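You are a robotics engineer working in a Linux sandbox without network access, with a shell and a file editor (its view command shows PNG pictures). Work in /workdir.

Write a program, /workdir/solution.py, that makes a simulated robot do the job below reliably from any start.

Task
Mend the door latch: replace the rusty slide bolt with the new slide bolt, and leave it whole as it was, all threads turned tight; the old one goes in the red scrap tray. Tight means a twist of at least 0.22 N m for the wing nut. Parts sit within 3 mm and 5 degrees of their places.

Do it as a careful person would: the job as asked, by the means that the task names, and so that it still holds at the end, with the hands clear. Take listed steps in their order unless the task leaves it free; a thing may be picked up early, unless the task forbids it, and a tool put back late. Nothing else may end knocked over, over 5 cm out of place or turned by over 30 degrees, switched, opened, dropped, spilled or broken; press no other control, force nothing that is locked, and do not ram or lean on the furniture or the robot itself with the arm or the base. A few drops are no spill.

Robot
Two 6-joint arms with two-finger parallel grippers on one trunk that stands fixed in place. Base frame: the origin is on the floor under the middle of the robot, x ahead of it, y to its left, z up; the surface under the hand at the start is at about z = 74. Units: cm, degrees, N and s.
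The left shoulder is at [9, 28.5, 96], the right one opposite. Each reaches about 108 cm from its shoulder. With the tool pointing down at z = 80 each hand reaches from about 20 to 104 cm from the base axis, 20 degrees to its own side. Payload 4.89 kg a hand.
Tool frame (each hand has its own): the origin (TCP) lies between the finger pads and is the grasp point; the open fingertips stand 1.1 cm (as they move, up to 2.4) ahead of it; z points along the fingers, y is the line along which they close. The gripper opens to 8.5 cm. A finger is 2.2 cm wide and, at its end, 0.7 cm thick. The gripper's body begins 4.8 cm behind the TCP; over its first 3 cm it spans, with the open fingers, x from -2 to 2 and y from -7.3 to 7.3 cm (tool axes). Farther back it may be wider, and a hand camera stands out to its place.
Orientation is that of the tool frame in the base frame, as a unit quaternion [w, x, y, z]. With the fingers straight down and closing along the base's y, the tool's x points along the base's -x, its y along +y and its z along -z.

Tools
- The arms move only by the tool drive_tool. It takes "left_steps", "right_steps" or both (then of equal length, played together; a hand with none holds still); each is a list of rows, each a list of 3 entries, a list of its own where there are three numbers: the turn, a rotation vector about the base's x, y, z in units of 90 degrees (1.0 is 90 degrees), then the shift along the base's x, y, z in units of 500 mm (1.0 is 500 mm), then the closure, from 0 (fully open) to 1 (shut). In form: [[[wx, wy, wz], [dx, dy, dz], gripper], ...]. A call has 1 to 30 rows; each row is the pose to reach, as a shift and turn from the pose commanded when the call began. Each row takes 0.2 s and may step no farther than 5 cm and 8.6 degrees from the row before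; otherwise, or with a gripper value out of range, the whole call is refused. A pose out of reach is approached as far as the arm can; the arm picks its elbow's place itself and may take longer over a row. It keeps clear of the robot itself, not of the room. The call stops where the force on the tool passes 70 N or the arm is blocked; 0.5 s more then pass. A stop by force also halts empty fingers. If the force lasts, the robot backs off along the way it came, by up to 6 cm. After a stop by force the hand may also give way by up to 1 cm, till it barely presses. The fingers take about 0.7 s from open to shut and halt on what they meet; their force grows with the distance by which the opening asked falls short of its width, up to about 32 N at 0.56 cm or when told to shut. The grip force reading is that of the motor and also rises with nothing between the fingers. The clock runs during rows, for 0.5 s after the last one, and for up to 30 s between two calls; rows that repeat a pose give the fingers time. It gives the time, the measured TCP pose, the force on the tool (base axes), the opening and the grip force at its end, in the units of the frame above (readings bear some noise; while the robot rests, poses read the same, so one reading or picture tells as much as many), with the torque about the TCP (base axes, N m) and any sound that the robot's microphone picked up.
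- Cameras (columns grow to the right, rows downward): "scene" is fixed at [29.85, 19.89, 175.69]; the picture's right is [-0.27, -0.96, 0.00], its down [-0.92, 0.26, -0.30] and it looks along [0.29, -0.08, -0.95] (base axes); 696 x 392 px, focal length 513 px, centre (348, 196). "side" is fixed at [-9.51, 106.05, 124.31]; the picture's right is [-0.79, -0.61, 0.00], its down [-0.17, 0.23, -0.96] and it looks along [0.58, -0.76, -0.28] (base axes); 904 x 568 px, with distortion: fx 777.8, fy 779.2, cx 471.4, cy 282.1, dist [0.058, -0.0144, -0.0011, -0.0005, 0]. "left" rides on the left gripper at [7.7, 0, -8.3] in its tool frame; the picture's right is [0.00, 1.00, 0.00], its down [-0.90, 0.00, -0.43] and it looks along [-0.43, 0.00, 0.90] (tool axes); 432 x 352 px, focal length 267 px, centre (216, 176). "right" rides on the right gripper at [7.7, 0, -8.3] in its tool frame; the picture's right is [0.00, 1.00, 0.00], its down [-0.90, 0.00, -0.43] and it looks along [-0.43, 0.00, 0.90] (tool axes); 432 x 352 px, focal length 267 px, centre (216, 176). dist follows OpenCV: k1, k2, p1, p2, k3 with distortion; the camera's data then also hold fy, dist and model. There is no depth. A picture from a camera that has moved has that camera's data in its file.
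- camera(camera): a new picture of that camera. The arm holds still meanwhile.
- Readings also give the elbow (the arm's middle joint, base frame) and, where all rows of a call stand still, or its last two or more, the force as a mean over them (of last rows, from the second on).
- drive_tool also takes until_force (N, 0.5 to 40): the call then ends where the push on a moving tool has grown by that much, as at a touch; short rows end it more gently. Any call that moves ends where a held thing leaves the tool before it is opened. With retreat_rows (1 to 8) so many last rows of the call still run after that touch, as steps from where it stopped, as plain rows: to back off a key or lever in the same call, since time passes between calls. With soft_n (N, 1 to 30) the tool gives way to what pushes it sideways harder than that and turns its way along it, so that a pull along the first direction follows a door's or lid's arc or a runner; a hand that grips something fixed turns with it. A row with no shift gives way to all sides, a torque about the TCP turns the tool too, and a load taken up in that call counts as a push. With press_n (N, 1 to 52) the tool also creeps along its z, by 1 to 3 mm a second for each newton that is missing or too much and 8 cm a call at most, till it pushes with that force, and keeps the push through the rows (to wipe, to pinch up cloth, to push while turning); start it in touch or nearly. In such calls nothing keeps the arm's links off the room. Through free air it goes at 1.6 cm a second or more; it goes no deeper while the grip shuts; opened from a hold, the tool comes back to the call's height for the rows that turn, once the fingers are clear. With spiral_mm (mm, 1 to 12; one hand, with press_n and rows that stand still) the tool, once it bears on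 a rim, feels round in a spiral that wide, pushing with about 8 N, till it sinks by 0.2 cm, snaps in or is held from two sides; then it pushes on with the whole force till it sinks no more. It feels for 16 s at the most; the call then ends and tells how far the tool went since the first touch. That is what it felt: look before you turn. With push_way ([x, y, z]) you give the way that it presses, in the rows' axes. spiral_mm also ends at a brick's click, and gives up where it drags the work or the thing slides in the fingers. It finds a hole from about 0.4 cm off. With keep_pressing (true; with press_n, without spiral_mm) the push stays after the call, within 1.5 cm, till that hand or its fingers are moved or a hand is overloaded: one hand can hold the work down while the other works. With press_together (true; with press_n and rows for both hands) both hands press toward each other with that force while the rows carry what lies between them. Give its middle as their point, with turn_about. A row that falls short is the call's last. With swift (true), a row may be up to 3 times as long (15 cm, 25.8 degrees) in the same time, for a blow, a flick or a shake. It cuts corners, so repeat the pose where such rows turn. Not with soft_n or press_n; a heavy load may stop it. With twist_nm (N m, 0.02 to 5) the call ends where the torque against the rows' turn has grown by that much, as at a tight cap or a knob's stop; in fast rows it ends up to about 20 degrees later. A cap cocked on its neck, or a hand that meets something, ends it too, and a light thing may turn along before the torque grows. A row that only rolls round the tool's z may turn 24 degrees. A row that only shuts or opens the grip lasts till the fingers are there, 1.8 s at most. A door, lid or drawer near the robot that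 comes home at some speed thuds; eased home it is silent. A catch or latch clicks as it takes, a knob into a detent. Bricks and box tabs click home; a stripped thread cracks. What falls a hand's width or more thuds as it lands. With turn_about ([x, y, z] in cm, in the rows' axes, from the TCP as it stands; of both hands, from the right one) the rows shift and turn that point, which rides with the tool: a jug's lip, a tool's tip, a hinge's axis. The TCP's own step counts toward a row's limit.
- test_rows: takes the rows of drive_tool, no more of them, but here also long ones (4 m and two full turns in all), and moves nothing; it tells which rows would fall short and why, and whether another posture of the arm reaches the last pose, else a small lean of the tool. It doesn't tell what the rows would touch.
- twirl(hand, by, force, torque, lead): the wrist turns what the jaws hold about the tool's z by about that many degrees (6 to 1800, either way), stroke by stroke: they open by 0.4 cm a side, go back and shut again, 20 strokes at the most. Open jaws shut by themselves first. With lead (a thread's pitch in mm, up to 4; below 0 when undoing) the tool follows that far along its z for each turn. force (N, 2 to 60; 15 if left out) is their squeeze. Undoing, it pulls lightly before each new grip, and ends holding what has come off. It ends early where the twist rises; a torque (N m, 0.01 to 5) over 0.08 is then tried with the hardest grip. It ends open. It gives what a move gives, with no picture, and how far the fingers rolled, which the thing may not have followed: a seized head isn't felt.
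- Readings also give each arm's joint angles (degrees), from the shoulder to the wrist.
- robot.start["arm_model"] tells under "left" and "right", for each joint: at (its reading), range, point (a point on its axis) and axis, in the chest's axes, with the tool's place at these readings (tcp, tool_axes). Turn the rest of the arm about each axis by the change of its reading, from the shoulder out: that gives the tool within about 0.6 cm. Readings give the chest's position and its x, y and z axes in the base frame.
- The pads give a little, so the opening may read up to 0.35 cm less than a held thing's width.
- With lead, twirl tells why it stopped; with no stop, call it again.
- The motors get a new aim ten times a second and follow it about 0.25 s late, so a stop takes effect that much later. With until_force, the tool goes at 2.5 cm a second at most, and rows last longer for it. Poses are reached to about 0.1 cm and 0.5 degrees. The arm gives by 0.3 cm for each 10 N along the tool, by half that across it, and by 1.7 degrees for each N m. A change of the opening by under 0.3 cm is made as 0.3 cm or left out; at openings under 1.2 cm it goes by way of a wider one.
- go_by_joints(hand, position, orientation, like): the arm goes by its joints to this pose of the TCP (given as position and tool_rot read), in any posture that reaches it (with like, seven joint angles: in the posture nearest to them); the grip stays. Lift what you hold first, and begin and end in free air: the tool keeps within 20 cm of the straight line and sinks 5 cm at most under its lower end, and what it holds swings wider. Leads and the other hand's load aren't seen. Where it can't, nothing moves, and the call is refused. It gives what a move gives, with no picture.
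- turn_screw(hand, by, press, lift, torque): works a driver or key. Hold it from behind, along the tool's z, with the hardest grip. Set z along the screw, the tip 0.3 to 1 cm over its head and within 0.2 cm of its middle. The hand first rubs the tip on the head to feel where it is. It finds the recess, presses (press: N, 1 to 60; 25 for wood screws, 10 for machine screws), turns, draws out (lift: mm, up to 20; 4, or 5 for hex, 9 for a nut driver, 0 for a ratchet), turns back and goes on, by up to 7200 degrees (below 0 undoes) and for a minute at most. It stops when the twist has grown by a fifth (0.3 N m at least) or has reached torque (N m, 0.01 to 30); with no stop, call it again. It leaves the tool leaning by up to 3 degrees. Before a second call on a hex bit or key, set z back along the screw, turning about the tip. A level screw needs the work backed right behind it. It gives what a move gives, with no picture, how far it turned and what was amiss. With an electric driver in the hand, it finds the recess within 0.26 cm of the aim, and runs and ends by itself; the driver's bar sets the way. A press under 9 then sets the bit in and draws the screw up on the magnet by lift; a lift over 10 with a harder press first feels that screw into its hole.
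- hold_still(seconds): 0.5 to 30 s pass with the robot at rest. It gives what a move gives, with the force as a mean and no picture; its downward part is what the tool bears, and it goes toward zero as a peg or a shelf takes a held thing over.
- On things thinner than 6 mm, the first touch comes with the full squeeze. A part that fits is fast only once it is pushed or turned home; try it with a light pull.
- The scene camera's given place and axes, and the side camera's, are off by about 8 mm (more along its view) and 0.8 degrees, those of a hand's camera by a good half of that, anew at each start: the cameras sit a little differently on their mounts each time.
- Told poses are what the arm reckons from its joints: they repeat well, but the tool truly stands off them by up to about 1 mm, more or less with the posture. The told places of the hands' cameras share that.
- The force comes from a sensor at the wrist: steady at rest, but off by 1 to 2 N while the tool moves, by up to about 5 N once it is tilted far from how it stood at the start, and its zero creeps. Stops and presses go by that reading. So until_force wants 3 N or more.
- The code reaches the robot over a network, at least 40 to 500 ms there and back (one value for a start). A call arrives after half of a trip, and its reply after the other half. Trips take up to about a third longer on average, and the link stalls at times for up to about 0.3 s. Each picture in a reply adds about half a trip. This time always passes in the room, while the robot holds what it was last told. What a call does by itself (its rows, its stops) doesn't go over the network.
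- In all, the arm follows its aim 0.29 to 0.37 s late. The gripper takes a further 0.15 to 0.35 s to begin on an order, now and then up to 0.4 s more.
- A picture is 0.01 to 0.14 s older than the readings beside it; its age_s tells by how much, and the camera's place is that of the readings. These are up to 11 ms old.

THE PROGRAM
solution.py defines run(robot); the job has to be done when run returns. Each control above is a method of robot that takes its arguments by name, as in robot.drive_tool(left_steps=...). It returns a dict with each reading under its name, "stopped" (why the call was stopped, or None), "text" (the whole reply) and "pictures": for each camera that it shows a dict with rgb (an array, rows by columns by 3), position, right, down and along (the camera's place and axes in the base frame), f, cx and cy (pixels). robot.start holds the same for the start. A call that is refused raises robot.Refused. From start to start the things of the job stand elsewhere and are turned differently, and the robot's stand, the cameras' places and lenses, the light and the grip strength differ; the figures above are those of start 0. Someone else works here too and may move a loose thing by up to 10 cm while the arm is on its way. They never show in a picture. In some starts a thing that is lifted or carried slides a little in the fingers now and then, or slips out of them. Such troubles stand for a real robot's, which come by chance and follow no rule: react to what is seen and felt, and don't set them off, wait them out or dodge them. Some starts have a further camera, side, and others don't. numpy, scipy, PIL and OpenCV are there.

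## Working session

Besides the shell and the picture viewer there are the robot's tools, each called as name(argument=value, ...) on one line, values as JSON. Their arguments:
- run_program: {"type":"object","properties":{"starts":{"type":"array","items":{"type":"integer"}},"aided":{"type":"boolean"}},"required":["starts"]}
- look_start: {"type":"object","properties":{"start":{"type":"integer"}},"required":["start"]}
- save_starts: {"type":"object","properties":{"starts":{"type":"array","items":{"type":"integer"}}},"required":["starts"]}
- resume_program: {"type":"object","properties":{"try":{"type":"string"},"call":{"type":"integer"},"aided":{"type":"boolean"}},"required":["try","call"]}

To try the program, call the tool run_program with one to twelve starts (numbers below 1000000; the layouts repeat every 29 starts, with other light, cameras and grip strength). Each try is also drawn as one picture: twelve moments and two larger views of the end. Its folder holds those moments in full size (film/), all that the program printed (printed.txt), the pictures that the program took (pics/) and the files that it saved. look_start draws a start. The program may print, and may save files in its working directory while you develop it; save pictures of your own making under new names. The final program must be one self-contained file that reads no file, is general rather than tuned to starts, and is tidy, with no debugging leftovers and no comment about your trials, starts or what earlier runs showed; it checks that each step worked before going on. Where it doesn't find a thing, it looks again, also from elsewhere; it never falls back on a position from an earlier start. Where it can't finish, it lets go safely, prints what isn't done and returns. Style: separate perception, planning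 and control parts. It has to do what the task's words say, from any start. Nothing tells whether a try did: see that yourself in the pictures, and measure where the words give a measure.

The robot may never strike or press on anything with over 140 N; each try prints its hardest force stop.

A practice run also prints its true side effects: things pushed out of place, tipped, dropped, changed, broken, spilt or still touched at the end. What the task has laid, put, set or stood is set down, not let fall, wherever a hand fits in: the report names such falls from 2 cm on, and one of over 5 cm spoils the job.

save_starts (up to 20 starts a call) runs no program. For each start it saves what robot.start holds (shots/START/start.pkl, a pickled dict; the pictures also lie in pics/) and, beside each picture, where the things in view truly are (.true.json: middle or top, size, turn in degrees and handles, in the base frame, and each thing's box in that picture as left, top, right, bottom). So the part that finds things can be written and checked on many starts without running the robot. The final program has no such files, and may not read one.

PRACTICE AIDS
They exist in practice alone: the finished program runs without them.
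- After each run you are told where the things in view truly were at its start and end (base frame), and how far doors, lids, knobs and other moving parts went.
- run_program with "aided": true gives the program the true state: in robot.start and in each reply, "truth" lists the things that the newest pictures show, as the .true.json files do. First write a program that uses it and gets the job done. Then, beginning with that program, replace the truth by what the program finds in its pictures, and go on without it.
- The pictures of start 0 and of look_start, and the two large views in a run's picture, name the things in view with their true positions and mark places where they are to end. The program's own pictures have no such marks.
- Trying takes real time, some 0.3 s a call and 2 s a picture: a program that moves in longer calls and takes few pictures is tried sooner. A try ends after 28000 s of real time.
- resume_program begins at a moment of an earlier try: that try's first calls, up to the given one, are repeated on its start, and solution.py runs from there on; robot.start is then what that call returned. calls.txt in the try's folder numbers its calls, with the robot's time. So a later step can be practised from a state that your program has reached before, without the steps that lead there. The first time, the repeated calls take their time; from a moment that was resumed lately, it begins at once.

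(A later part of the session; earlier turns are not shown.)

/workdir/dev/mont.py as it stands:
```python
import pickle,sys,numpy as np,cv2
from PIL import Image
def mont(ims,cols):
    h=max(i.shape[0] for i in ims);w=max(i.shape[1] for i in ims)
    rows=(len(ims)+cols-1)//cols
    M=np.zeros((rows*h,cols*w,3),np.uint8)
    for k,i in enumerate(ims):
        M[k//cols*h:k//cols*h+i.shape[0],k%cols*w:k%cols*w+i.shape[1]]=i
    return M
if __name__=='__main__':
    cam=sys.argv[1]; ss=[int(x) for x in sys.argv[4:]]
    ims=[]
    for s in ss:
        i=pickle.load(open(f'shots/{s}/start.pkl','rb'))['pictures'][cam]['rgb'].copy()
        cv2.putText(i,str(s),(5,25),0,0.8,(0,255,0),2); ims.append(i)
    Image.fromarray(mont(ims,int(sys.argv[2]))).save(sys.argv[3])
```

```bash
cd /workdir; cat src/40_planning.py src/50_control.py
```

```text
# ---------------------------------------------------------------------------
# Planning: places, grasps and paths
# ---------------------------------------------------------------------------

# A held thing can slide this far before it leaves the fingers; it is carried that much higher.
MOST_SLIDE = 2.4
MOST_YAW = 125.0
MOST_LEAN = 50.0
# Behind the latch stands the leaflet.  Things swing only up to this far behind its middle.
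FRONT_OF_LEAFLET = 8.0


class Terrain:
    """How high the known things stand, each widened by a margin."""

    CELL = 0.2
    CORNER = np.array([0.0, -80.0])
    SIZE = np.array([600, 800])

    def __init__(self, things, margin):
        heights = np.full(self.SIZE, TABLE, np.float32)
        for thing in things:
            points = transform(thing.pose, thing.shape.surface)
            np.maximum.at(heights, self.cells(points), points[:, 2])
        width = 2 * round(margin / self.CELL) + 1
        self.heights = cv2.dilate(
            heights, cv2.getStructuringElement(cv2.MORPH_ELLIPSE, (width, width)))

    def cells(self, points):
        index = np.rint((points[:, :2] - self.CORNER) / self.CELL).astype(int)
        return tuple(np.clip(index, 0, self.SIZE - 1).T)

    def headroom(self, shape, place):
        """How far a shape at that place could sink before it touches."""
        points = transform(place, shape.surface)
        return (points[:, 2] - self.heights[self.cells(points)]).min()


class Place:
    """Where a thing is to go, and how it is set down there.

    It may first touch up to `gap` above its place; each of the `shifts` is one try.
    A `rim` round the place stands that much higher.
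    """

    gap = MOST_SLIDE - 0.2
    rim = 0.0
    shifts = [(0, 0, 0)] * 2
    exact = False

    def __init__(self, kit, thing):
        self.kit, self.thing = kit, thing
        self.anchor = kit.board

    def offsets(self, grasp):
        """The poses, relative to the anchor, in which the thing may be set down; best first."""
        raise NotImplementedError

    def holds(self):
        """Whether the thing is there."""
        raise NotImplementedError


class Seat(Place):
    """A part's own place on the latch."""

    gap = 0.4
    shifts = [(0, 0, 0)] + [(x, y, 0) for x, y in [*circle(0, 0, 0.07, 4), *circle(0, 0, 0.14, 6)]]
    exact = True

    def __init__(self, kit, thing, offset):
        super().__init__(kit, thing)
        self.offset = offset

    @property
    def pose(self):
        return self.anchor.pose @ self.offset

    def offsets(self, grasp):
        return [self.offset]

    def holds(self, tolerance=0.17):
        return (distance(self.thing.pose, self.pose) < tolerance
                and angle_between(self.thing.pose, self.pose) < 2.5)


class Stud(Seat):
    """A wing nut's place.  The nut is set down on the start of the thread."""

    gap = 0.25

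    def __init__(self, kit, nut, side):
        super().__init__(kit, nut, pose(side * STUD_OFFSET, 0, NUT_SEAT))
        self.tight = False

    def offsets(self, grasp):
        """The hand stands upright, with a clockwise half turn ahead of it."""
        offset = raised(self.offset, THREAD_START - NUT_SEAT) @ pose(yaw=90 - yaw_of(grasp.hand))
        return [offset] if tilt_of(grasp.hand) < 5 else []

    def carries(self):
        """Whether the nut is on this stud at all."""
        local = inverse(self.pose) @ self.thing.pose
        return np.hypot(*local[:2, 3]) < 0.4 and abs(local[2, 3]) < 1.2 and tilt_of(local) < 15

    def holds(self, tolerance=0.2):
        return self.tight and distance(self.thing.pose, self.pose) < tolerance


class Scrap(Place):
    """The floor of the scrap tray."""

    rim = TRAY_RIM - TRAY_FLOOR

    def __init__(self, kit, thing):
        super().__init__(kit, thing)
        self.anchor = kit.tray

    def offsets(self, grasp):
        return [pose(z=TRAY_FLOOR, yaw=yaw) for yaw in (90, -90)]

    def holds(self):
        corners = transform(inverse(self.anchor.pose) @ self.thing.pose, self.thing.shape.corners)
        return np.all(np.abs(corners[:, :2]) < TRAY_HALF_SIZE) and corners[:, 2].min() < 1.0


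class Spot(Place):
    """Free table in front of the latch, near a wished point and away from shunned ones."""

    def __init__(self, kit, thing, wish, shunned=()):
        super().__init__(kit, thing)
        self.wish, self.shunned = wish, shunned

    def point(self):
        room = max(np.hypot(*self.thing.shape.corners[:, :2].T).max() + 1.5, 5.0)
        taken = np.vstack([transform(inverse(self.anchor.pose) @ other.pose, other.shape.points)
                           for other in self.kit.besides(self.thing)] + list(self.shunned))
        points = patch(np.arange(-31, -12), np.arange(-26, 27), 0)
        gaps = np.array([np.hypot(*(taken - point)[:, :2].T).min() for point in points])
        costs = np.hypot(*(points[:, :2] - self.wish).T) + 100 * np.maximum(room - gaps, 0)
        return points[costs.argmin()]

    def offsets(self, grasp):
        """The thing is set down as upright as the hand can lean for."""
        axis = np.cross(grasp.hand[:3, 2], (0, 0, 1)) + 1e-9
        excess = np.radians(max(tilt_of(grasp.hand) - (MOST_LEAN - 2), 0))
        tipped = nudged(np.eye(4), turn=excess * axis / np.linalg.norm(axis))
        tipped = raised(tipped, -transform(tipped, self.thing.shape.corners)[:, 2].min())
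        return [pose(*self.point, yaw) @ tipped for yaw in both_ways(45, 90, 135) + [180]]

    def holds(self):
        corners = transform(inverse(self.anchor.pose) @ self.thing.pose, self.thing.shape.corners)
        return (tilt_of(self.thing.pose) < 4 and abs(self.thing.pose[2, 3] - TABLE) < 0.2
                and corners[:, 0].max() < -10.0)


def grasps_as_it_lies(thing, terrain):
    """Grasps from above for a thing that has tipped over, as deep as the ground allows."""
    grasps = []
    for pinch in thing.pinches:
        contacts = transform(thing.pose, pinch)
        for x, y, z in (contacts[1] - contacts[0], contacts[0] - contacts[1]):
            yaw, slope = np.degrees([np.arctan2(-x, y), np.arctan2(z, np.hypot(x, y))])
            if abs(slope) > 45:
                continue
            for lean, roll in itertools.product(both_ways(15), (0, slope / 2, slope)):
                hand = pose(*contacts.mean(0), yaw, 0, roll) @ pose(pitch=lean) @ pose(z=1.2)
                width = round(abs(hand[:3, 1] @ (x, y, z)), 1)
                grasp = Grasp(hand, pinch.mean(0), width)
                hand = raised(hand, max(0.06 - headroom_of(grasp, hand, terrain), 0))
                bite = transform(inverse(hand), contacts)[:, 2].min() - fingertip_level(width)
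                if bite > 0 and abs(slope - roll) < 25:
                    grasps.append(Grasp(inverse(thing.pose) @ hand, grasp.pinch, width,
                                        abs(lean) + 60 * max(0.5 - bite, 0)))
    return grasps


def headroom_of(grasp, hand, terrain):
    return min(terrain.headroom(gripper_shape(opening, True), hand)
               for opening in (grasp.width, grasp.opening))


def transfers(place, grasp_in_use=None):
    """The ways to bring a thing to a place, as (grasp, offset, hand poses); best first."""
    thing, ways = place.thing, []
    terrain = Terrain(place.kit.besides(thing), 0.3)
    grasps = thing.grasps + (grasps_as_it_lies(thing, terrain) if tilt_of(thing.pose) > 30 else [])
    for grasp in [grasp_in_use] if grasp_in_use else grasps:
        for rank, offset in enumerate(place.offsets(grasp)):
            hands = [place.anchor.pose @ offset @ grasp.hand]
            hands += [] if grasp_in_use else [thing.pose @ grasp.hand]
            if all(abs(yaw_of(hand)) <= MOST_YAW and tilt_of(hand) <= MOST_LEAN for hand in hands):
                cost = grasp.drawback + 3 * rank + 2 * tilt_of(offset) + sum(
                    0.5 * tilt_of(hand) + 0.1 * max(abs(yaw_of(hand)) - 80, 0) for hand in hands)
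                ways.append((cost, grasp, offset, hands))
    for _, grasp, offset, hands in sorted(ways, key=lambda way: way[0]):
        if all(headroom_of(grasp, hand, terrain) > 0.05 for hand in hands):
            yield grasp, offset, hands


def route(start, goal, front):
    """The corners of a way that turns and goes sideways only at x up to `front`."""
    return [start, *(nudged(end, (min(front - end[0, 3], 0), 0, 0)) for end in (start, goal)), goal]


def carrying_path(place, held, width, start, goal):
    """Hand poses from above start to above goal that keep the held thing low, but clear."""
    kit, thing = place.kit, place.thing
    terrain = Terrain(kit.besides(thing), 1.5)
    gripper = gripper_shape(width, True)
    middle = pose(*transform(held, thing.shape.middle))
    front = kit.board.pose[0, 3] + FRONT_OF_LEAFLET - thing.shape.radius
    corners = route(start @ middle, goal @ middle, front)
    hands = [start] + [frame @ inverse(middle) for frame in spread(corners, 1.5, 6)]
    heights = np.array([hand[2, 3] + max(MOST_SLIDE - terrain.headroom(thing.shape, hand @ held),
                                         1.0 - terrain.headroom(gripper, hand)) for hand in hands])
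    heights[-1] = max(heights[-1], goal[2, 3] + place.rim + MOST_SLIDE)
    heights = np.minimum(np.maximum.accumulate(heights), np.maximum.accumulate(heights[::-1])[::-1])
    index = np.arange(len(hands))
    return [raised(hand, (heights - 1.5 * np.abs(index - k)).max() - hand[2, 3])
            for k, hand in enumerate(hands)]


# ---------------------------------------------------------------------------
# Control: one arm
#
# The hand's frame is the tool's, turned over: its z points up along the
# fingers, and at yaw 0 its camera is on the robot's side.
# ---------------------------------------------------------------------------

WIDE = 8.52
SHUT = 0.0
MOST_ROWS = 30


class Setback(Exception):
    """A step went wrong, and may be tried again."""


class Arm:
    """Drives one arm, and keeps track of the pose and opening that it was last told."""

    def __init__(self, robot, side):
        self.robot, self.side = robot, side
        self.readings = robot.start
        self.mount = Mount()
        self.aim, self.opening = self.hand, WIDE

    @property
    def hand(self):
        w, x, y, z = self.readings[f"{self.side}_tool_rot"]
        hand = pose(*self.readings[f"{self.side}_position"])
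        hand[:3, :3] = Rotation.from_quat([x, y, z, w]).as_matrix() @ np.diag([-1, 1, -1])
        return hand

    @property
    def width(self):
        return self.readings[f"{self.side}_width"]

    @property
    def force(self):
        return np.array(self.readings[f"{self.side}_ft_force"])

    @property
    def twist(self):
        return self.readings[f"{self.side}_moment"][2]

    def look(self):
        picture = self.robot.camera(camera=self.side)["pictures"][self.side]
        return View(picture, self.mount, self.hand, self.width)

    def rows(self, steps):
        """The robot's rows for steps of (pose, opening), as arguments of a call."""
        rows, before = [], np.zeros(3)
        for goal, opening in steps:
            turn = Rotation.from_matrix(goal[:3, :3] @ self.aim[:3, :3].T).as_rotvec(degrees=True)
            if np.linalg.norm(turn - before) > 270:
                turn *= 1 - 360 / np.linalg.norm(turn)
            before = turn
            shift = goal[:3, 3] - self.aim[:3, 3]
            rows.append([(turn / 90).tolist(), (shift / 50).tolist(), 1 - opening / WIDE])
        return {f"{self.side}_steps": rows}

    def reaches(self, goal):
        steps = [(between(self.aim, goal, share), self.opening) for share in (0.5, 1)]
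        return "fall short" not in self.robot.test_rows(**self.rows(steps))["text"]

    def drive(self, *legs, **limits):
        """Play legs of (poses, opening).  Returns why the robot stopped on the way, or None."""
        steps = [(goal, opening) for poses, opening in legs for goal in poses]
        for first in range(0, len(steps), MOST_ROWS):
            batch = steps[first:first + MOST_ROWS]
            self.readings = self.robot.drive_tool(**self.rows(batch), **limits)
            self.opening = batch[-1][1]
            if self.readings["stopped"]:
                hand, line = self.hand, spread([self.aim, *(goal for goal, _ in batch)], 0.03, 0.4)
                self.aim = min([self.aim, *line],
                               key=lambda p: distance(p, hand) + 0.05 * angle_between(p, hand))
                return self.readings["stopped"]
            self.aim = batch[-1][0]
        return None

    def move(self, *corners, stride=4.0, opening=None):
        """Go through free air by these corners, and make up for what the arm ends off."""
        opening = self.opening if opening is None else opening
        for _ in range(3):
            poses = spread([self.aim, *corners], stride)
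            stopped = self.drive((poses + poses[-1:], opening))
            if stopped or np.linalg.norm(self.force) > 15:
                raise Setback(stopped or "the hand met something on its way")
            off = self.hand[:3, 3] - self.aim[:3, 3]
            if np.linalg.norm(off) < 0.17 and angle_between(self.hand, self.aim) < 1.0:
                self.aim = nudged(self.aim, 0.3 * off,
                                  (0, 0, 0.3 * np.radians(yaw_of(self.hand) - yaw_of(self.aim))))
                return
            self.aim, corners = self.hand, corners[-1:]

    def feel(self, goal, force, stride):
        """Go straight to a pose, but stop at that much force.  Tells whether it stopped."""
        poses = spread([self.aim, goal], stride)
        return self.drive((poses, self.opening), until_force=force) is not None

    def set_opening(self, opening):
        self.drive(([self.aim] * 3, opening))

    def holds(self, width):
        return self.opening == SHUT and -0.35 < self.width - width < 0.4 and self.width > 0.2
```

```bash
cd /workdir; cat src/60_job.py; cat dev/wrap.py; cat dev/o2.py; cat dev/ed.py; cat dev/sm.py
```

```text
# ---------------------------------------------------------------------------
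# The job
# ---------------------------------------------------------------------------

TRAVEL_HEIGHT = TABLE + 14.0
HIGH = TABLE + 31.0
HOVER = 4.0
NUT_GRIP = 2.72
CLEAR_OF_WINGS = 4.8
TIGHT = 0.45
ATTEMPTS = 7


class Failure(Exception):
    """The job can't go on."""


class Hands:
    """The two arms, of which one works while the other waits at the side."""

    def __init__(self, robot, kit):
        self.robot, self.kit = robot, kit
        self.arms = {side: Arm(robot, side) for side in ("left", "right")}
        self.latch_for = {}
        self.arm = None

    def use(self, side):
        """Each arm has its own idea of the latch's place, since each reckons a little off."""
        if self.arm is not self.arms[side]:
            self.park()
            self.arm = self.arms[side]
            self.kit.board.pose = self.latch_for.get(side, self.kit.board.pose)
        return self.arm

    def use_for(self, y):
        return self.use("left" if y > -1.0 else "right")

    def park(self):
        if self.arm is not None:
            self.travel(pose(42, 50 if self.arm.side == "left" else -50, HIGH), WIDE)
            self.arm = None

    @property
    def front(self):
        board = self.kit.board.pose
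        return np.inf if board is None else board[0, 3] + FRONT_OF_LEAFLET - 2

    def travel(self, goal, opening):
        """Bring the empty hand up, over and down to a pose."""
        arm = self.arm
        if arm.aim[2, 3] < TRAVEL_HEIGHT - 0.5:
            arm.move(raised(arm.aim, TRAVEL_HEIGHT - arm.aim[2, 3]))
        above = raised(goal, max(TRAVEL_HEIGHT - goal[2, 3], 0))
        arm.move(*route(arm.aim, above, self.front), goal, opening=opening)

    def look_from(self, x, y, z, yaw):
        """A view from there, or from as near as the arm gets while clear of the leaflet."""
        shoulder = np.array([0.0, 40.0 if self.arm.side == "left" else -40.0])
        back = shoulder - (x, y)
        for step in range(0, 30, 2):
            spot = (x, y) + step * back / np.linalg.norm(back)
            goal = pose(*spot, np.clip(TRAVEL_HEIGHT + 2 * (spot[0] - self.front), z, HIGH), yaw)
            if self.arm.reaches(goal):
                break
        self.travel(goal, WIDE)
        return self.arm.look()


class Finder:
    """Moves the cameras about to find the things."""

    def __init__(self, hands):
        self.hands, self.kit = hands, hands.kit

    def hints(self, thing, centre, radius):
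        """Where the scene camera suggests that a thing lies, likeliest first."""
        views = [View(self.hands.robot.camera(camera="scene")["pictures"]["scene"])]
        others = self.kit.besides(thing)
        places = [fit(views, thing, place, others, FLAT, (4, 3, 2)) for place in
                  search(views, thing, others, centre, radius, turns_of(thing), (TABLE,) * 2, 0.6)]
        places = [place for place in places if place[0, 3] < self.hands.front + 18]
        return sorted(places, key=lambda place: -support(views, thing, place, others)
                      - 0.3 * colour_share(views, thing, place))[:3]

    def survey(self):
        """Find the latch, the tray and the new bolt, and learn how the hands' cameras sit."""
        hands, kit = self.hands, self.kit
        for side in hands.arms:
            hands.use(side)
        hands.park()
        hints = self.hints(kit.shut_latch, (65, 0), 35)
        tray_hints = self.hints(kit.tray, (65, 0), 50)
        grid = [pose(x, y) for x in (70, 50) for y in (0, 20, -20)]
        if not any(self.measure_latch(guess) for guess in hints + grid):
            raise Failure("the latch was not found")
        hands.park()
        bolt_hints = self.hints(kit.new_bolt, kit.board.pose[:2, 3] - (5, 0), 50)
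        self.locate(kit.tray, tray_hints)
        self.locate(kit.new_bolt, bolt_hints)

    def measure_latch(self, guess):
        hands, kit, latch = self.hands, self.kit, self.kit.shut_latch
        x, y = guess[:2, 3]
        hands.use_for(y)
        views = [hands.look_from(x - 4, y, HIGH, 0)]
        starts = search(views, latch, (), (x, y), 14, turns_of(latch), (TABLE,) * 2, 0.3, keep=4)
        _, place = best_fit(views, latch, starts, (), FLAT)
        if place is None or colour_share(views, latch, place) < 0.5:
            return False
        kit.board.pose = place
        for side in sorted(hands.arms, key=lambda side: side != hands.arm.side):
            arm = hands.use(side)
            arm.mount.error, views = np.eye(4), []
            x, y = place[:2, 3]
            for dx, dy, dz, yaw in ((0, 0, 8, 0), (-2, -6, 0, 0), (-2, 6, 0, 0), (0, 0, 0, 90),
                                    (0, 0, 0, -90)):
                views.append(hands.look_from(x + dx, y + dy, TRAVEL_HEIGHT + dz, yaw))
                place = fit(views, latch, place, (), FLAT, (14, 10, 7, 5, 3, 2), arm.mount)
            if support(views, latch, place) < 0.55:
                kit.board.pose, hands.latch_for = None, {}
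                return False
            kit.board.pose = hands.latch_for[side] = place
        kit.cover.pose = place @ pose(z=COVER_SEAT)
        kit.old_bolt.pose = place @ pose(0, BOLT_Y, BOLT_SEAT)
        for nut, side in zip(kit.nuts, (-1, 1)):
            nut.pose = place @ pose(side * STUD_OFFSET, 0, NUT_SEAT)
        return True

    def locate(self, thing, hints=None):
        """Measure a thing's pose: where it should be, and failing that all over the table."""
        for guess in [thing.pose] if hints is None else hints:
            if self.confirm(thing, guess):
                return
        last = (self.kit.board.pose if thing.pose is None else thing.pose)[:2, 3]
        grid = patch((-26, -12, 2), range(-42, 43, 14), 0)[:, :2] + self.kit.board.pose[:2, 3]
        for centre in sorted([last, *grid], key=lambda point: np.linalg.norm(point - last)):
            self.hands.use_for(centre[1])
            views = [self.hands.look_from(*centre, TABLE + 24, yaw) for yaw in (-45, 45)]
            found = recognise(views, thing, self.kit.besides(thing), centre)
            if found is not None and self.confirm(thing, found):
                return
        raise Failure(f"the {thing.name} was not found")

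    def confirm(self, thing, guess):
        """Look at a guessed pose from two sides; follow the thing if it lies farther off."""
        hands, kit = self.hands, self.kit
        for _ in range(3):
            x, y, _ = transform(guess, thing.shape.middle)
            if hands.arm is None or not hands.arm.reaches(pose(x - 6, y, TRAVEL_HEIGHT)):
                hands.use_for(y)
            height = max(TRAVEL_HEIGHT, TABLE + 1.4 * thing.shape.radius)
            across = wrapped(yaw_of(guess), 180)
            views = [hands.look_from(x, y, height, yaw)
                     for yaw in (across - np.copysign(75, across), across)]
            found = recognise(views, thing, kit.besides(thing), (x, y), guess)
            if found is None:
                return False
            thing.pose = found
            if distance(found, guess) < 3 and abs(wrapped(yaw_of(found) - across, 180)) < 25:
                self.check_latch(views)
                return True
            guess = found
        return True

    def check_latch(self, views):
        """Correct the latch's place for the arm's present posture, if the views show it well."""
        board = self.kit.board
        if np.hypot(*(self.hands.arm.hand - board.pose)[:2, 3]) < 8:
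            others = self.kit.besides(board)
            score, place = best_fit(views, board, [self.hands.latch_for[self.hands.arm.side]],
                                    others, SLIGHT, (4, 3, 2))
            if score > LIKELY:
                board.pose = place


class Wrench:
    """Turns a wing nut on its stud by half turns, with the fingers on its hub."""

    def __init__(self, arm, stud, height):
        self.arm, self.stud, self.height = arm, stud, height

    def hand_at(self, yaw):
        return pose(*self.stud.pose[:2, 3], TABLE + self.height + NUT_GRIP, yaw)

    def grip_again(self, yaw):
        """Let go, roll to that yaw and grip the hub."""
        arm = self.arm
        level = self.hand_at(yaw_of(arm.aim))
        rolls = spread([level, self.hand_at(yaw)], 1, 23)
        stopped = arm.drive(([arm.aim, level], CLEAR_OF_WINGS), (rolls, CLEAR_OF_WINGS),
                            (rolls[-1:] * 2, SHUT))
        if stopped or not 1.3 < arm.width < 2.3:
            raise Setback(stopped or "the wing nut is not between the fingers")

    def turn(self, yaw, step=23, **limits):
        """Turn the gripped nut to that yaw.  Tells whether the turn was stopped."""
        arm = self.arm
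        start = yaw_of(arm.aim)
        rolls = spread([arm.aim, arm.aim @ pose(yaw=yaw - start)], 1, step)
        stopped = arm.drive((rolls, SHUT), **limits)
        risen = (yaw_of(arm.aim) - start) / 360 * THREAD_PITCH
        self.height = np.clip(self.height + risen, NUT_SEAT, THREAD_START + 0.1)
        return stopped is not None

    def on_thread(self):
        """Whether the gripped nut stays on under a light pull."""
        before = self.arm.aim
        stays = self.arm.feel(raised(before, 0.4), 4, 0.1)
        stays = stays or self.arm.hand[2, 3] < before[2, 3] + 0.2
        self.arm.drive(([before], SHUT))
        return stays

    def undo(self):
        """Unscrew the gripped nut; it ends in the fingers, off its thread."""
        for _ in range(24):
            self.turn(90)
            if self.height > THREAD_START - 0.01 and not self.on_thread():
                return
            self.grip_again(-90)
        raise Setback("the wing nut does not come off")

    def start(self, held):
        """Catch the thread with the held nut, which rests on it.  Tells whether it caught."""
        arm = self.arm
        axis = pose(*(arm.aim @ held)[:3, 3], yaw_of(arm.aim))
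        hand = inverse(axis) @ arm.aim
        for press in (0.12, 0.18, 0.24):
            back, ahead = (pose(*axis[:3, 3], yaw) for yaw in (90, -90))
            corners = [arm.aim @ inverse(hand), back, raised(back, -press), raised(ahead, -press)]
            arm.drive(([frame @ hand for frame in spread(corners, 1, 8)], SHUT), twist_nm=0.3)
            if self.on_thread():
                return True
        return False

    def do_up(self):
        """Screw the started nut down and tighten it.  Tells whether it got tight."""
        for _ in range(20):
            self.grip_again(90)
            near_seat = self.height < NUT_SEAT + 0.2
            if self.turn(-90, 8 if near_seat else 23, twist_nm=0.2) and self.tighten():
                return True
        return False

    def tighten(self):
        """Turn on in small steps till the twist stays high enough, or turns out to be low."""
        arm = self.arm
        for _ in range(80):
            if yaw_of(arm.aim) < -95:
                self.grip_again(yaw_of(arm.aim) + 180)
            self.turn(yaw_of(arm.aim) - 3)
            twists = [arm.twist]
            while len(twists) < 3 and np.mean(twists) > TIGHT:
                arm.set_opening(SHUT)
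                twists.append(arm.twist)
            if np.mean(twists) > TIGHT:
                return True
            if yaw_of(arm.aim) < -90 and abs(arm.twist) < 0.1:
                return False
        return False


class Job:
    """Takes the latch apart and puts it together again, checking each step."""

    def __init__(self, robot):
        self.kit = kit = Kit()
        self.hands = Hands(robot, kit)
        self.finder = Finder(self.hands)
        self.studs = [Stud(kit, nut, side) for nut, side in zip(kit.nuts, (-1, 1))]
        self.channel = Seat(kit, kit.new_bolt, pose(0, BOLT_Y, BOLT_SEAT))
        self.cover_seat = Seat(kit, kit.cover, pose(z=COVER_SEAT))
        self.wishes = {kit.nuts[0]: (-14, -14), kit.nuts[1]: (-21, -15), kit.cover: (-19, 0),
                       kit.old_bolt: (-20, -20), kit.new_bolt: (-20, 20)}
        self.held = None

    def steps(self):
        return [("finding the things", self.finder.survey),
                ("taking off the wing nuts", self.take_off_nuts),
                ("taking off the cover", self.take_off_cover),
                ("putting the rusty bolt in the tray", self.scrap_old_bolt),
                ("fitting the new bolt and the cover", self.fit_bolt_and_cover),
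                ("tightening the wing nuts", self.put_on_nuts),
                ("checking the latch", self.check)]

    def take_off_nuts(self):
        for nut in self.kit.nuts:
            self.bring(self.spot(nut))

    def take_off_cover(self):
        self.bring(self.spot(self.kit.cover))

    def scrap_old_bolt(self):
        self.finder.locate(self.kit.old_bolt)
        self.bring(Scrap(self.kit, self.kit.old_bolt))

    def fit_bolt_and_cover(self):
        for _ in range(3):
            self.bring(self.channel)
            self.bring(self.cover_seat)
            self.finder.locate(self.kit.new_bolt)
            if self.channel.holds(0.25):
                return
            self.take_off_cover()
        raise Failure("the new bolt does not stay in its place")

    def put_on_nuts(self):
        for stud in self.studs:
            self.bring(stud)

    def check(self):
        for seat in (self.cover_seat, self.channel):
            self.finder.locate(seat.thing)
            if not seat.holds(0.3):
                raise Failure(f"the {seat.thing.name} has shifted")

    def spot(self, thing, shunned=()):
        return Spot(self.kit, thing, self.wishes[thing], shunned)

    def bring(self, place):
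        """Bring a thing to a place, from wherever it is or falls, till it is seen there."""
        thing = place.thing
        for attempt in range(ATTEMPTS + 1):
            try:
                self.use_arm_for(place)
                if place.anchor is self.kit.tray:
                    self.finder.locate(place.anchor)
                self.finder.locate(thing)
                if place.holds():
                    return
                if attempt < ATTEMPTS:
                    self.use_arm_for(place)
                    self.transfer(place)
            except Setback as setback:
                print(f"{thing.name}: {setback}")
            self.let_go()
        raise Failure(f"the {thing.name} did not get to its place")

    def use_arm_for(self, place):
        y = place.anchor.pose[1, 3]
        if place.thing is self.kit.new_bolt or place.thing is self.kit.old_bolt:
            y = (y + place.thing.middle[1]) / 2
        self.hands.use_for(y)

    def plan(self, place, grasps, picking=True):
        """The best grasp and offset for a transfer that the arm can reach, or None."""
        for grasp, offset, hands in itertools.islice(transfers(place, grasps, picking), 25):
            if all(self.hands.arm.reaches(raised(hand, HOVER)) for hand in hands):
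                return grasp, offset
        return None

    def transfer(self, place):
        """One go at it.  A thing that can't go straight there is first laid on the table."""
        thing = place.thing
        way = None if place.exact and tilt_of(thing.pose) > 5 else self.plan(place, thing.grasps)
        if way is None:
            place = self.spot(thing)
            way = self.plan(place, thing.grasps)
        if way is None:
            raise Setback("there is no way to grip it")
        grasp, offset = way
        self.pick(thing, grasp)
        shunned = []
        while not self.put(place, grasp, offset):
            if isinstance(place, Spot):
                shunned.append(offset[:3, 3])
            place = self.spot(thing, shunned)
            way = self.plan(place, [grasp], picking=False)
            if way is None or len(shunned) > 2:
                raise Setback("there is no room to set it down")
            offset = way[1]

    def pick(self, thing, grasp):
        """Grip a thing, and unscrew it if it is a nut on a stud."""
        arm, others = self.hands.arm, self.kit.besides(thing)
        self.hands.travel(thing.pose @ grasp.hand @ pose(z=HOVER), grasp.opening)
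        play = (0.3, 0.3, 1e-4, 1e-4, 1e-4, 3)
        score, seen = best_fit([arm.look()], thing, [thing.pose], others, play, (5, 3, 2))
        if score < LIKELY - 0.1 or distance(seen, thing.pose) > 0.5:
            raise Setback("it is no longer where it was")
        thing.pose = seen

        stud = next((stud for stud in self.studs if stud.thing is thing and stud.carries()), None)
        hand = thing.pose @ grasp.hand
        if stud:
            stud.tight, wrench = False, Wrench(arm, stud, thing.pose[2, 3] - TABLE)
            hand = wrench.hand_at(yaw_of(hand))
        arm.move(hand @ pose(z=HOVER - 1))
        if arm.feel(hand, 5, 0.4):
            grasp.drawback += 10
            raise Setback("the fingers met something on their way down")
        arm.set_opening(SHUT)
        if not arm.holds(grasp.width):
            grasp.drawback += 10
            raise Setback("the fingers missed it")

        if stud:
            wrench.undo()
            self.held = inverse(grasp.hand)
        else:
            aside = transform(inverse(arm.hand) @ thing.pose, grasp.pinch)[1]
            centred = nudged(thing.pose, -aside * arm.hand[:3, 1])
            score, seen = best_fit([arm.look()], thing, [centred], others, play, (5, 3, 2))
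            self.held = inverse(arm.hand) @ (seen if score > LIKELY else centred)
        thing.pose = arm.hand @ self.held

    def expect_in_hand(self, thing, grasp):
        thing.pose = self.hands.arm.hand @ self.held
        if not self.hands.arm.holds(grasp.width):
            self.held = None
            raise Setback("it slipped out of the fingers")

    def carry(self, place, grasp, offset):
        """Lift the held thing and take it to just above its place."""
        arm, thing = self.hands.arm, place.thing
        goal = place.anchor.pose @ offset @ inverse(self.held)
        path = carrying_path(place, self.held, grasp.width, arm.aim, goal)
        try:
            if arm.feel(path[0], 14, 0.5):
                raise Setback("it is stuck")
            arm.move(*path)
        finally:
            self.expect_in_hand(thing, grasp)

    def put(self, place, grasp, offset):
        """Carry the held thing to a place and lower it in.  Tells whether it got there."""
        arm, thing = self.hands.arm, place.thing
        self.carry(place, grasp, offset)
        for shift in place.shifts:
            view = arm.look()
            score, seen = pose_in_hand(view, thing, thing.pose, arm.hand)
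            if score > LIKELY:
                thing.pose, self.held = seen, inverse(arm.hand) @ seen
            elif place.exact:
                return False
            self.finder.check_latch([view])
            tray = self.kit.tray
            if place.anchor is tray and colour_share([view], tray, tray.pose) < 0.5:
                return False

            goal = nudged(place.anchor.pose @ offset, shift)
            hand = goal @ inverse(self.held)
            try:
                arm.move(raised(hand, arm.aim[2, 3] - hand[2, 3]))
                touched = arm.feel(raised(hand, -0.8), 3, 0.2)
            finally:
                self.expect_in_hand(thing, grasp)
            if touched and thing.pose[2, 3] < goal[2, 3] + place.gap and self.fasten(place):
                self.held = None
                return True
            arm.move(raised(arm.aim, 0.9))
            self.expect_in_hand(thing, grasp)
        return False

    def fasten(self, place):
        """Screw a nut on and tighten it; other things need nothing.  Tells whether it stays."""
        if isinstance(place, Stud):
            wrench = Wrench(self.hands.arm, place, THREAD_START - THREAD_PITCH / 2)
            if not wrench.start(self.held):
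                return False
            self.held, place.thing.pose = None, place.pose
            place.tight = wrench.do_up()
            place.thing.pose = wrench.hand_at(yaw_of(self.hands.arm.aim) - 90) @ pose(z=-NUT_GRIP)
        return True

    def let_go(self):
        """Set down whatever is held, open the fingers and draw them back."""
        arm = self.hands.arm
        if arm is None or arm.opening == WIDE:
            return
        if self.held is not None:
            arm.feel(raised(arm.aim, -10), 3, 0.3)
            self.held = None
        if arm.opening == SHUT:
            arm.set_opening(max(arm.width + 1.5, 2.5))
        arm.drive((spread([arm.aim, arm.aim @ pose(z=HOVER)], 1.5), arm.opening))


def run(robot):
    job = Job(robot)
    steps = job.steps()
    try:
        while steps:
            steps[0][1]()
            steps.pop(0)
        print("The latch is mended.")
    except (Failure, Setback, robot.Refused) as trouble:
        print(f"Stopped: {trouble}.  Not done: {'; '.join(name for name, _ in steps)}.")
    try:
        job.let_go()
        job.hands.park()
    except (Setback, robot.Refused) as trouble:
        print(f"The hand could not be parked: {trouble}.")


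# ======================= practice wrapper (not part of the final program) ===================
import pickle as _pk, time as _tm, traceback as _tb
np.set_printoptions(precision=2, suppress=True, linewidth=200)
_LOG = open("log.txt", "w")
_S = dict(n=0, calls=0, truth={}, job=None, clock=0.0, drops=0)
def _log(*a):
    print("[%d %.0f]" % (_S["calls"], _S["clock"]), *a, file=_LOG, flush=True)
def _sh(P):
    return "None" if P is None else "(%.2f %.2f %.2f y%.1f t%.1f)" % (*P[:3, 3], yaw_of(P), tilt_of(P))
_NAMES = {"wing nut": "wing nut", "cover": "latch cover", "rusty bolt": "rusty slide bolt", "new bolt": "new slide bolt", "scrap tray": "red scrap tray"}
def _vs(thing):
    out = ""
    best = None
    for t in _S["truth"].get(_NAMES.get(thing.name), []):
        if thing.pose is None: break
        d = thing.middle - t["centre"]
        if best is None or np.linalg.norm(d) < np.linalg.norm(best[0]): best = d, t
    if best: out = " err %s yaw %.1f truetilt %.1f" % (best[0], wrapped(yaw_of(thing.pose) - best[1]["yaw"] - 90, 180), best[1]["tilt"])
    return out
class _Proxy:
    def __init__(self, robot):
        self._r = robot; self.Refused = robot.Refused; self.start = robot.start; self._last = robot.start
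    def _note(self, r):
        _S["calls"] += 1
        if "clock" in r: _S["clock"] = r["clock"]
        if r.get("truth"):
            new = {}
            for t in r["truth"]:
                if "centre" in t: new.setdefault(t["name"], []).append(t)
            _S["truth"] = new
    def camera(self, camera):
        r = self._r.camera(camera=camera); self._note(r); _S["n"] += 1
        job = _S["job"]; kit = job.kit
        st = {k: v for k, v in self._last.items() if k not in ("pictures", "truth", "arm_model")}
        d = dict(pictures=r["pictures"], truth=r.get("truth"), state=st,
                 kit={k: getattr(kit, k).pose for k in ("board", "cover", "old_bolt", "new_bolt", "tray")}, nuts=[n.pose for n in kit.nuts],
                 mount=job.hands.arms[camera].mount.error.copy() if camera != "scene" else None, held=getattr(job, "held", None))
        who = [f.name for f in _tb.extract_stack()[-6:-1] if f.name not in ("look", "look_from", "<listcomp>", "wrapper")][-1]
        name = "%03d_%s_%s.pkl" % (_S["n"], who, camera[0])
        _pk.dump(d, open(name, "wb")); _log("   pic", name)
        return r
    def test_rows(self, **kw):
        r = self._r.test_rows(**kw); _S["calls"] += 1
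        if "every row is in reach" not in r["text"]: _log("   test:", r["text"][:200].replace("\n", " "))
        return r
    def __getattr__(self, name):
        def call(**kw):
            try: r = getattr(self._r, name)(**kw)
            except self.Refused as e:
                _log("REFUSED", name, e, kw); raise
            self._note(r); self._last = r
            side = "left" if "left_steps" in kw or kw.get("hand") == "left" else "right"
            rows = kw.get(side + "_steps", [])
            w, x, y, z = r[side + "_tool_rot"]; H = pose(*r[side + "_position"]); H[:3, :3] = Rotation.from_quat([x, y, z, w]).as_matrix() @ np.diag([-1, 1, -1])
            extra = " | ".join(l for l in r["text"].split("\n") if not l.startswith(("left_", "right_", "chest", "clock", "left joints", "right joints", "stopped in", "truth")))
            who = [f.name for f in _tb.extract_stack()[-5:-1] if f.name not in ("drive", "wrapper")]
            _log("    ", side[0], "<".join(who[::-1][:2]), len(rows), {k: v for k, v in kw.items() if not k.endswith("steps")} or "", _sh(H), "w%.2f" % r[side + "_width"],
                 "F", np.array(r[side + "_ft_force"]), "M", np.array(r[side + "_moment"]), (r["stopped"] or "")[:60], extra[:200])
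            return r
        return call
def _trace(owner, name, after=None, before=None):
    f = owner[name] if isinstance(owner, dict) else getattr(owner, name)
    def wrapper(*a, **k):
        if before: before(*a, **k)
        t = _tm.process_time()
        try: r = f(*a, **k)
        except Exception as e:
            _log(name, "raised", repr(e)); raise
        if after: _log(name, after(r, *a, **k), "cpu %.1f" % (_tm.process_time() - t))
        return r
    if isinstance(owner, dict): owner[name] = wrapper
    else: setattr(owner, name, wrapper)
_G = globals()
_trace(_G, "best_fit", lambda r, v, th, st, *a, **k: "  %s n%d %.2f %s" % (th.name, len(st), r[0], _sh(r[1])))
_trace(_G, "recognise", lambda r, v, th, *a, **k: "%s %s" % (th.name, _sh(r)))
_trace(_G, "pose_in_hand", lambda r, v, th, ex, hand: "%s %.2f %s expected %s%s" % (th.name, r[0], _sh(r[1]), _sh(ex), _vs(type("T", (), dict(name=th.name, pose=r[1], middle=transform(r[1], th.shape.middle)))) if r[1] is not None else ""))
_trace(Finder, "hints", lambda r, s, th, *a: "%s %s" % (th.name, [_sh(p) for p in r]))
_trace(Finder, "measure_latch", lambda r, s, g: "%s %s" % (r, {k: _sh(v) for k, v in s.hands.latch_for.items()}))
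_trace(Finder, "locate", lambda r, s, th, *a: "%s %s%s" % (th.name, _sh(th.pose), _vs(th)))
_trace(Job, "plan", lambda r, s, place, *a, **k: "%s %s -> %s" % (type(place).__name__, place.thing.name, r and (_sh(r[0].hand), _sh(r[1]))))
_trace(Job, "pick", lambda r, s, th, g: "%s held %s%s" % (th.name, _sh(s.held), _vs(th)))
_trace(Job, "put", lambda r, s, place, *a: "%s %s %s" % (place.thing.name, r, _sh(place.thing.pose)))
_trace(Job, "bring", lambda r, s, place: "=== %s %s done" % (place.thing.name, type(place).__name__))
for _n in ("undo", "start", "do_up", "tighten", "on_thread"):
    if hasattr(Wrench, _n): _trace(Wrench, _n, lambda r, s, *a: "%s h%.2f" % (r, s.height))
_init = Job.__init__
def _job_init(self, robot):
    _S["job"] = self; _init(self, robot)
Job.__init__ = _job_init
_run = run
def run(robot):
    try: _run(_Proxy(robot))
    except Exception:
        _log(_tb.format_exc()); print(_tb.format_exc()[-900:])
    print("calls", _S["calls"], "clock", _S["clock"], "pics", _S["n"])
# offline helpers for runs made with dev/wrap.py
exec(open('dev/off.py').read())
exec(open('src/40_planning.py').read())
NAMES = {"wing nut": "wing nut", "cover": "latch cover", "rusty bolt": "rusty slide bolt", "new bolt": "new slide bolt", "scrap tray": "red scrap tray"}
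def L(run,n):
    f=glob.glob(f'runs/{run}/{n:03d}_*.pkl')[0]; d=pickle.load(open(f,'rb')); m=Mount()
    if d['mount'] is not None: m.error=d['mount']
    v=load(f,m); v.d=d; kit=Kit()
    for k,p in d['kit'].items(): getattr(kit,k).pose=p
    for nut,p in zip(kit.nuts,d['nuts']): nut.pose=p
    v.kit=kit; return v
def vs(v,thing,P):
    ts=[t for t in v.truth if t['name']==NAMES[thing.name] and 'centre' in t]
    if P is None or not ts: return 'none'
    mid=transform(P,thing.shape.middle); t=min(ts,key=lambda t:np.linalg.norm(mid-t['centre']))
    return 'err %s yaw %.1f tilt %.1f/%.1f'%(mid-t['centre'],wrapped(yaw_of(P)-t['yaw']-90,thing.period),tilt_of(P),t['tilt'])
def sub(p,a,b):
    s=open(p).read(); assert s.count(a)==1,(p,a,s.count(a)); open(p,'w').write(s.replace(a,b))
def span(p,a,z,b):
    s=open(p).read(); assert s.count(a)==1,(p,a,s.count(a)); i=s.index(a); j=s.index(z,i) if z else len(s); open(p,'w').write(s[:i]+b+s[j:])
G,M,R,P,C,J=['src/'+f for f in '10_geometry.py 20_models.py 30_perception.py 40_planning.py 50_control.py 60_job.py'.split()]
import sys,glob,re
# compact summary of the logs of one run
for d in sorted(glob.glob(f'runs/{sys.argv[1]}_start*'),key=lambda d:int(d.split('start')[1])):
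    print('==',d)
    for l in open(d+'/log.txt'):
        l=l.strip(); show=False
        if ' raised ' in l and not re.search(r'\] (bring|locate) raised',l): show=True
        if 'REFUSED' in l or 'Traceback' in l or 'left the tool' in l: show=True
        if re.search(r'\] (put .* False|start False|do_up False|tighten False|measure_latch False|recognise .* None|plan .* None)',l): show=True
        m=re.search(r'pose_in_hand (.*?) (\d\.\d\d) \((.*?)\) expected \((.*?)\)(?: err \[(.*?)\] yaw (\S+))?',l)
        if m:
            a,b=[[float(x.strip('yt')) for x in m[k].split()] for k in (3,4)]
            e=[float(x) for x in m[5].split()] if m[5] else [0,0,0]
            if float(m[2])<.45 or b[2]-a[2]>.3 or max(map(abs,e))>.3 or a[4]>2:
                print('   ',l[:l.index(']')+1],'inhand',m[1],m[2],'slid %.2f dxy %.2f %.2f tilt %.1f'%(b[2]-a[2],a[0]-b[0],a[1]-b[1],a[4]),'err',e,m[6])
        m=re.search(r'\] locate (.*?) \(.* t(\S+)\) err \[(.*?)\] yaw (\S+) truetilt (\S+)',l)
        if m:
            e=[float(x) for x in m[3].split()]
            if 'tray' in m[1]: e=e[:2]
            if max(map(abs,e))>.3 or abs(float(m[4]))>3 or float(m[5])>2 or float(m[2])>2: show=True
        if show: print('   ',re.sub(r' cpu.*','',l)[:170])
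```

```bash
cd /workdir; cat dev/off.py; ls dev runs | head -120; ls runs/013_start123 | head -80
```

```text
import sys,pickle,glob,time,json,numpy as np,cv2
from PIL import Image
sys.path.insert(0,'dev')
from mont import mont
for f in sorted(glob.glob('src/[0-3]*.py')): exec(compile(open(f).read(),f,'exec'))
np.set_printoptions(precision=2,suppress=True,linewidth=200)
def hand_of(st,side):
    q=st[side+'_tool_rot']; H=pose(*st[side+'_position']); H[:3,:3]=Rotation.from_quat([*q[1:],q[0]]).as_matrix()@np.diag([-1,1,-1]); return H
def load(f,mount=None):
    d=pickle.load(open(f,'rb')); side,p=list(d['pictures'].items())[0]
    if side=='scene': v=View(p)
    else: v=View(p,mount,hand_of(d['state'],side),d['state'][side+'_width']); v.hand=hand_of(d['state'],side)
    v.truth=d.get('truth'); v.name=f; return v
def true(v,name,shape):
    o=[]
    for t in v.truth:
        if t['name']==name and 'centre' in t: o.append(pose(*t['centre'],t['yaw']+90)@pose(*-shape.middle))
    return o
def show(P): return '(%.2f %.2f %.2f y%.1f t%.1f)'%(*P[:3,3],yaw_of(P),tilt_of(P))
def draw(v,items=(),sc=1.5,mask=True,label=None):
    im=cv2.resize(v.rgb.astype(np.uint8),None,fx=sc,fy=sc,interpolation=cv2.INTER_CUBIC)
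    if mask:
        m=cv2.resize(v.free,im.shape[1::-1],interpolation=0); cs,_=cv2.findContours(m,cv2.RETR_LIST,cv2.CHAIN_APPROX_NONE); cv2.drawContours(im,cs,-1,(255,0,255),1)
    for th,P in items:
        _,px,n,w=v.seen_edges(th,P,[])
        for a,b in zip(px,n):
            t=np.array([-b[1],b[0]])*1.5; cv2.line(im,tuple((((a-t+.5)*sc-.5)*16).astype(int)),tuple((((a+t+.5)*sc-.5)*16).astype(int)),(0,255,255),1,cv2.LINE_AA,4)
    cv2.putText(im,label or v.name.split('start')[-1][:-4],(5,18),0,0.55,(0,255,0),2)
    return im
def save(ims,cols,out='v/a.png'): Image.fromarray(mont(ims,cols)).save(out)
STARTS=[0,5,10,11,14,16,19,21,31,44]
def files(s,pat): return sorted(glob.glob(f'runs/010_start{s}/*{pat}*.pkl'))
def mounts(s):
    M=pickle.load(open('dev/mounts.pkl','rb')); o={}
    for side in 'lr': o[side]=Mount(); o[side].error=M[s,side][0]; o[side].latch=M[s,side][1]
    return o
def ld(s,pat,i=0):
    f=files(s,pat)[i]; return load(f,mounts(s).get(f[-5]))
def err(P,T,sym=360):
    return '[%.2f %.2f %.2f y%.1f t%.1f]'%(*(P[:3,3]-T[:3,3]),wrapped(yaw_of(P)-yaw_of(T),sym),tilt_of(P))
dev:
aided1.py
crop.py
dims.json
ed.py
lib0.py
lib1.py
mfit.py
mfit2.py
mfit3.py
mfit4.py
mk.sh
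mont.py
mounts.pkl
mounts_full.pkl
o2.py
off.py
pk.py
sm.py
summ.py
tl.py
wrap.py

runs:
003_start0
004_start0
005_start0
006_start0
007_start0
008_start0
009_start0
009_start1
009_start5
010_start0
010_start10
010_start11
010_start14
010_start16
010_start19
010_start21
010_start31
010_start44
010_start5
011_start0
012_start0
012_start10
012_start5
013_start100
013_start102
013_start103
013_start106
013_start108
013_start109
013_start111
013_start113
013_start115
013_start118
013_start120
013_start123
014_start123
001_hints_s.pkl
002_hints_s.pkl
003_measure_latch_l.pkl
004_measure_latch_l.pkl
005_measure_latch_l.pkl
006_measure_latch_l.pkl
007_measure_latch_l.pkl
008_measure_latch_l.pkl
009_measure_latch_r.pkl
010_measure_latch_r.pkl
011_measure_latch_r.pkl
012_measure_latch_r.pkl
013_measure_latch_r.pkl
014_hints_s.pkl
015_confirm_r.pkl
016_confirm_r.pkl
017_confirm_r.pkl
018_confirm_r.pkl
019_confirm_l.pkl
020_confirm_l.pkl
021_pick_l.pkl
022_confirm_l.pkl
023_confirm_l.pkl
024_pick_l.pkl
025_confirm_l.pkl
026_confirm_l.pkl
027_confirm_l.pkl
028_confirm_l.pkl
029_pick_l.pkl
030_confirm_l.pkl
031_confirm_l.pkl
032_locate_r.pkl
033_locate_r.pkl
034_locate_r.pkl
035_locate_r.pkl
036_locate_r.pkl
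037_locate_r.pkl
038_confirm_r.pkl
039_confirm_r.pkl
040_locate_l.pkl
041_locate_l.pkl
042_confirm_l.pkl
043_confirm_l.pkl
044_pick_l.pkl
045_confirm_l.pkl
046_confirm_l.pkl
047_confirm_l.pkl
048_confirm_l.pkl
049_pick_l.pkl
050_confirm_l.pkl
051_confirm_l.pkl
052_pick_l.pkl
053_put_l.pkl
054_confirm_l.pkl
055_confirm_l.pkl
056_confirm_l.pkl
057_confirm_l.pkl
058_pick_l.pkl
059_put_l.pkl
060_confirm_l.pkl
061_confirm_l.pkl
062_confirm_l.pkl
063_confirm_l.pkl
064_pick_l.pkl
065_pick_l.pkl
066_put_l.pkl
067_confirm_l.pkl
068_confirm_l.pkl
069_confirm_l.pkl
070_confirm_l.pkl
071_confirm_r.pkl
072_confirm_r.pkl
073_confirm_r.pkl
074_confirm_r.pkl
075_pick_r.pkl
076_pick_r.pkl
077_put_r.pkl
078_confirm_r.pkl
079_confirm_r.pkl
080_confirm_r.pkl
```

```bash
cd /workdir; cat runs/014_start123/printed.txt | cut -c1-220 | head -80; tail -60 solution.py | cut -c1-200
```

```text
start [65.    5.07 81.19] y-70.3 t0.1 w1.67 [-2.5 -1.2  0.7] [21.0, 39.3, 0.0, 87.5, 126.7, 90.1, -49.3] None
0 [64.96  5.17 81.18] y-27.1 t0.5 w2.24 [-1.8  0.5  0.3] [20.8, 39.3, 0.0, 87.4, 126.3, 89.9, -6.3] None
1 [63.87  4.86 80.99] y19.8 t1.1 w3.61 [-32.3  -4.3   0. ] [21.3, 38.9, 0.0, 88.3, 126.1, 89.6, 41.1] None
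2 [64.01  3.46 81.23] y89.5 t2.7 w0.00 [-5.3 -4.2  0.3] [21.6, 39.2, 0.0, 87.5, 126.2, 87.4, 111.2] stopped in row 3 (left hand): the held thing left the tool; the commanded pose is now the measured one
            hand = goal @ inverse(self.held)
            try:
                arm.move(raised(hand, arm.aim[2, 3] - hand[2, 3]))
                touched = arm.feel(raised(hand, -0.8), 3, 0.2)
            finally:
                self.expect_in_hand(thing, grasp)
            if touched and thing.pose[2, 3] < goal[2, 3] + place.gap and self.fasten(place):
                self.held = None
                return True
            arm.move(raised(arm.aim, 0.9))
            self.expect_in_hand(thing, grasp)
        return False

    def fasten(self, place):
        """Screw a nut on and tighten it; other things need nothing.  Tells whether it stays."""
        if isinstance(place, Stud):
            wrench = Wrench(self.hands.arm, place, THREAD_START - THREAD_PITCH / 2)
            if not wrench.start(self.held):
                return False
            self.held, place.thing.pose = None, place.pose
            place.tight = wrench.do_up()
            place.thing.pose = wrench.hand_at(yaw_of(self.hands.arm.aim) - 90) @ pose(z=-NUT_GRIP)
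        return True

    def let_go(self):
        """Set down whatever is held, open the fingers and draw them back."""
        arm = self.hands.arm
        if arm is None or arm.opening == WIDE:
            return
        if self.held is not None:
            arm.feel(raised(arm.aim, -10), 3, 0.3)
            self.held = None
        if arm.opening == SHUT:
            arm.set_opening(max(arm.width + 1.5, 2.5))
        arm.drive((spread([arm.aim, arm.aim @ pose(z=HOVER)], 1.5), arm.opening))


def run(robot):
    job = Job(robot)
    steps = job.steps()
    try:
        while steps:
            steps[0][1]()
            steps.pop(0)
        print("The latch is mended.")
    except (Failure, Setback, robot.Refused) as trouble:
        print(f"Stopped: {trouble}.  Not done: {'; '.join(name for name, _ in steps)}.")
    try:
        job.let_go()
        job.hands.park()
    except (Setback, robot.Refused) as trouble:
        print(f"The hand could not be parked: {trouble}.")
def run(robot):
    np.set_printoptions(precision=2, suppress=True)
    arm = Arm(robot, "left"); arm.opening = SHUT
    def sh(t):
        H = arm.hand; print(t, H[:3, 3], "y%.1f t%.1f w%.2f" % (yaw_of(H), tilt_of(H), arm.width), arm.force, arm.readings["left_joint angles"], arm.readings.get("stopped"))
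    sh("start")
    for k, n in enumerate((2, 2, 3)):
        arm.readings = robot.drive_tool(left_steps=[[[0, 0, 22.9 * (i + 1) / 90], [0, 0, 0], 1.0] for i in range(n)]); sh(k)
```

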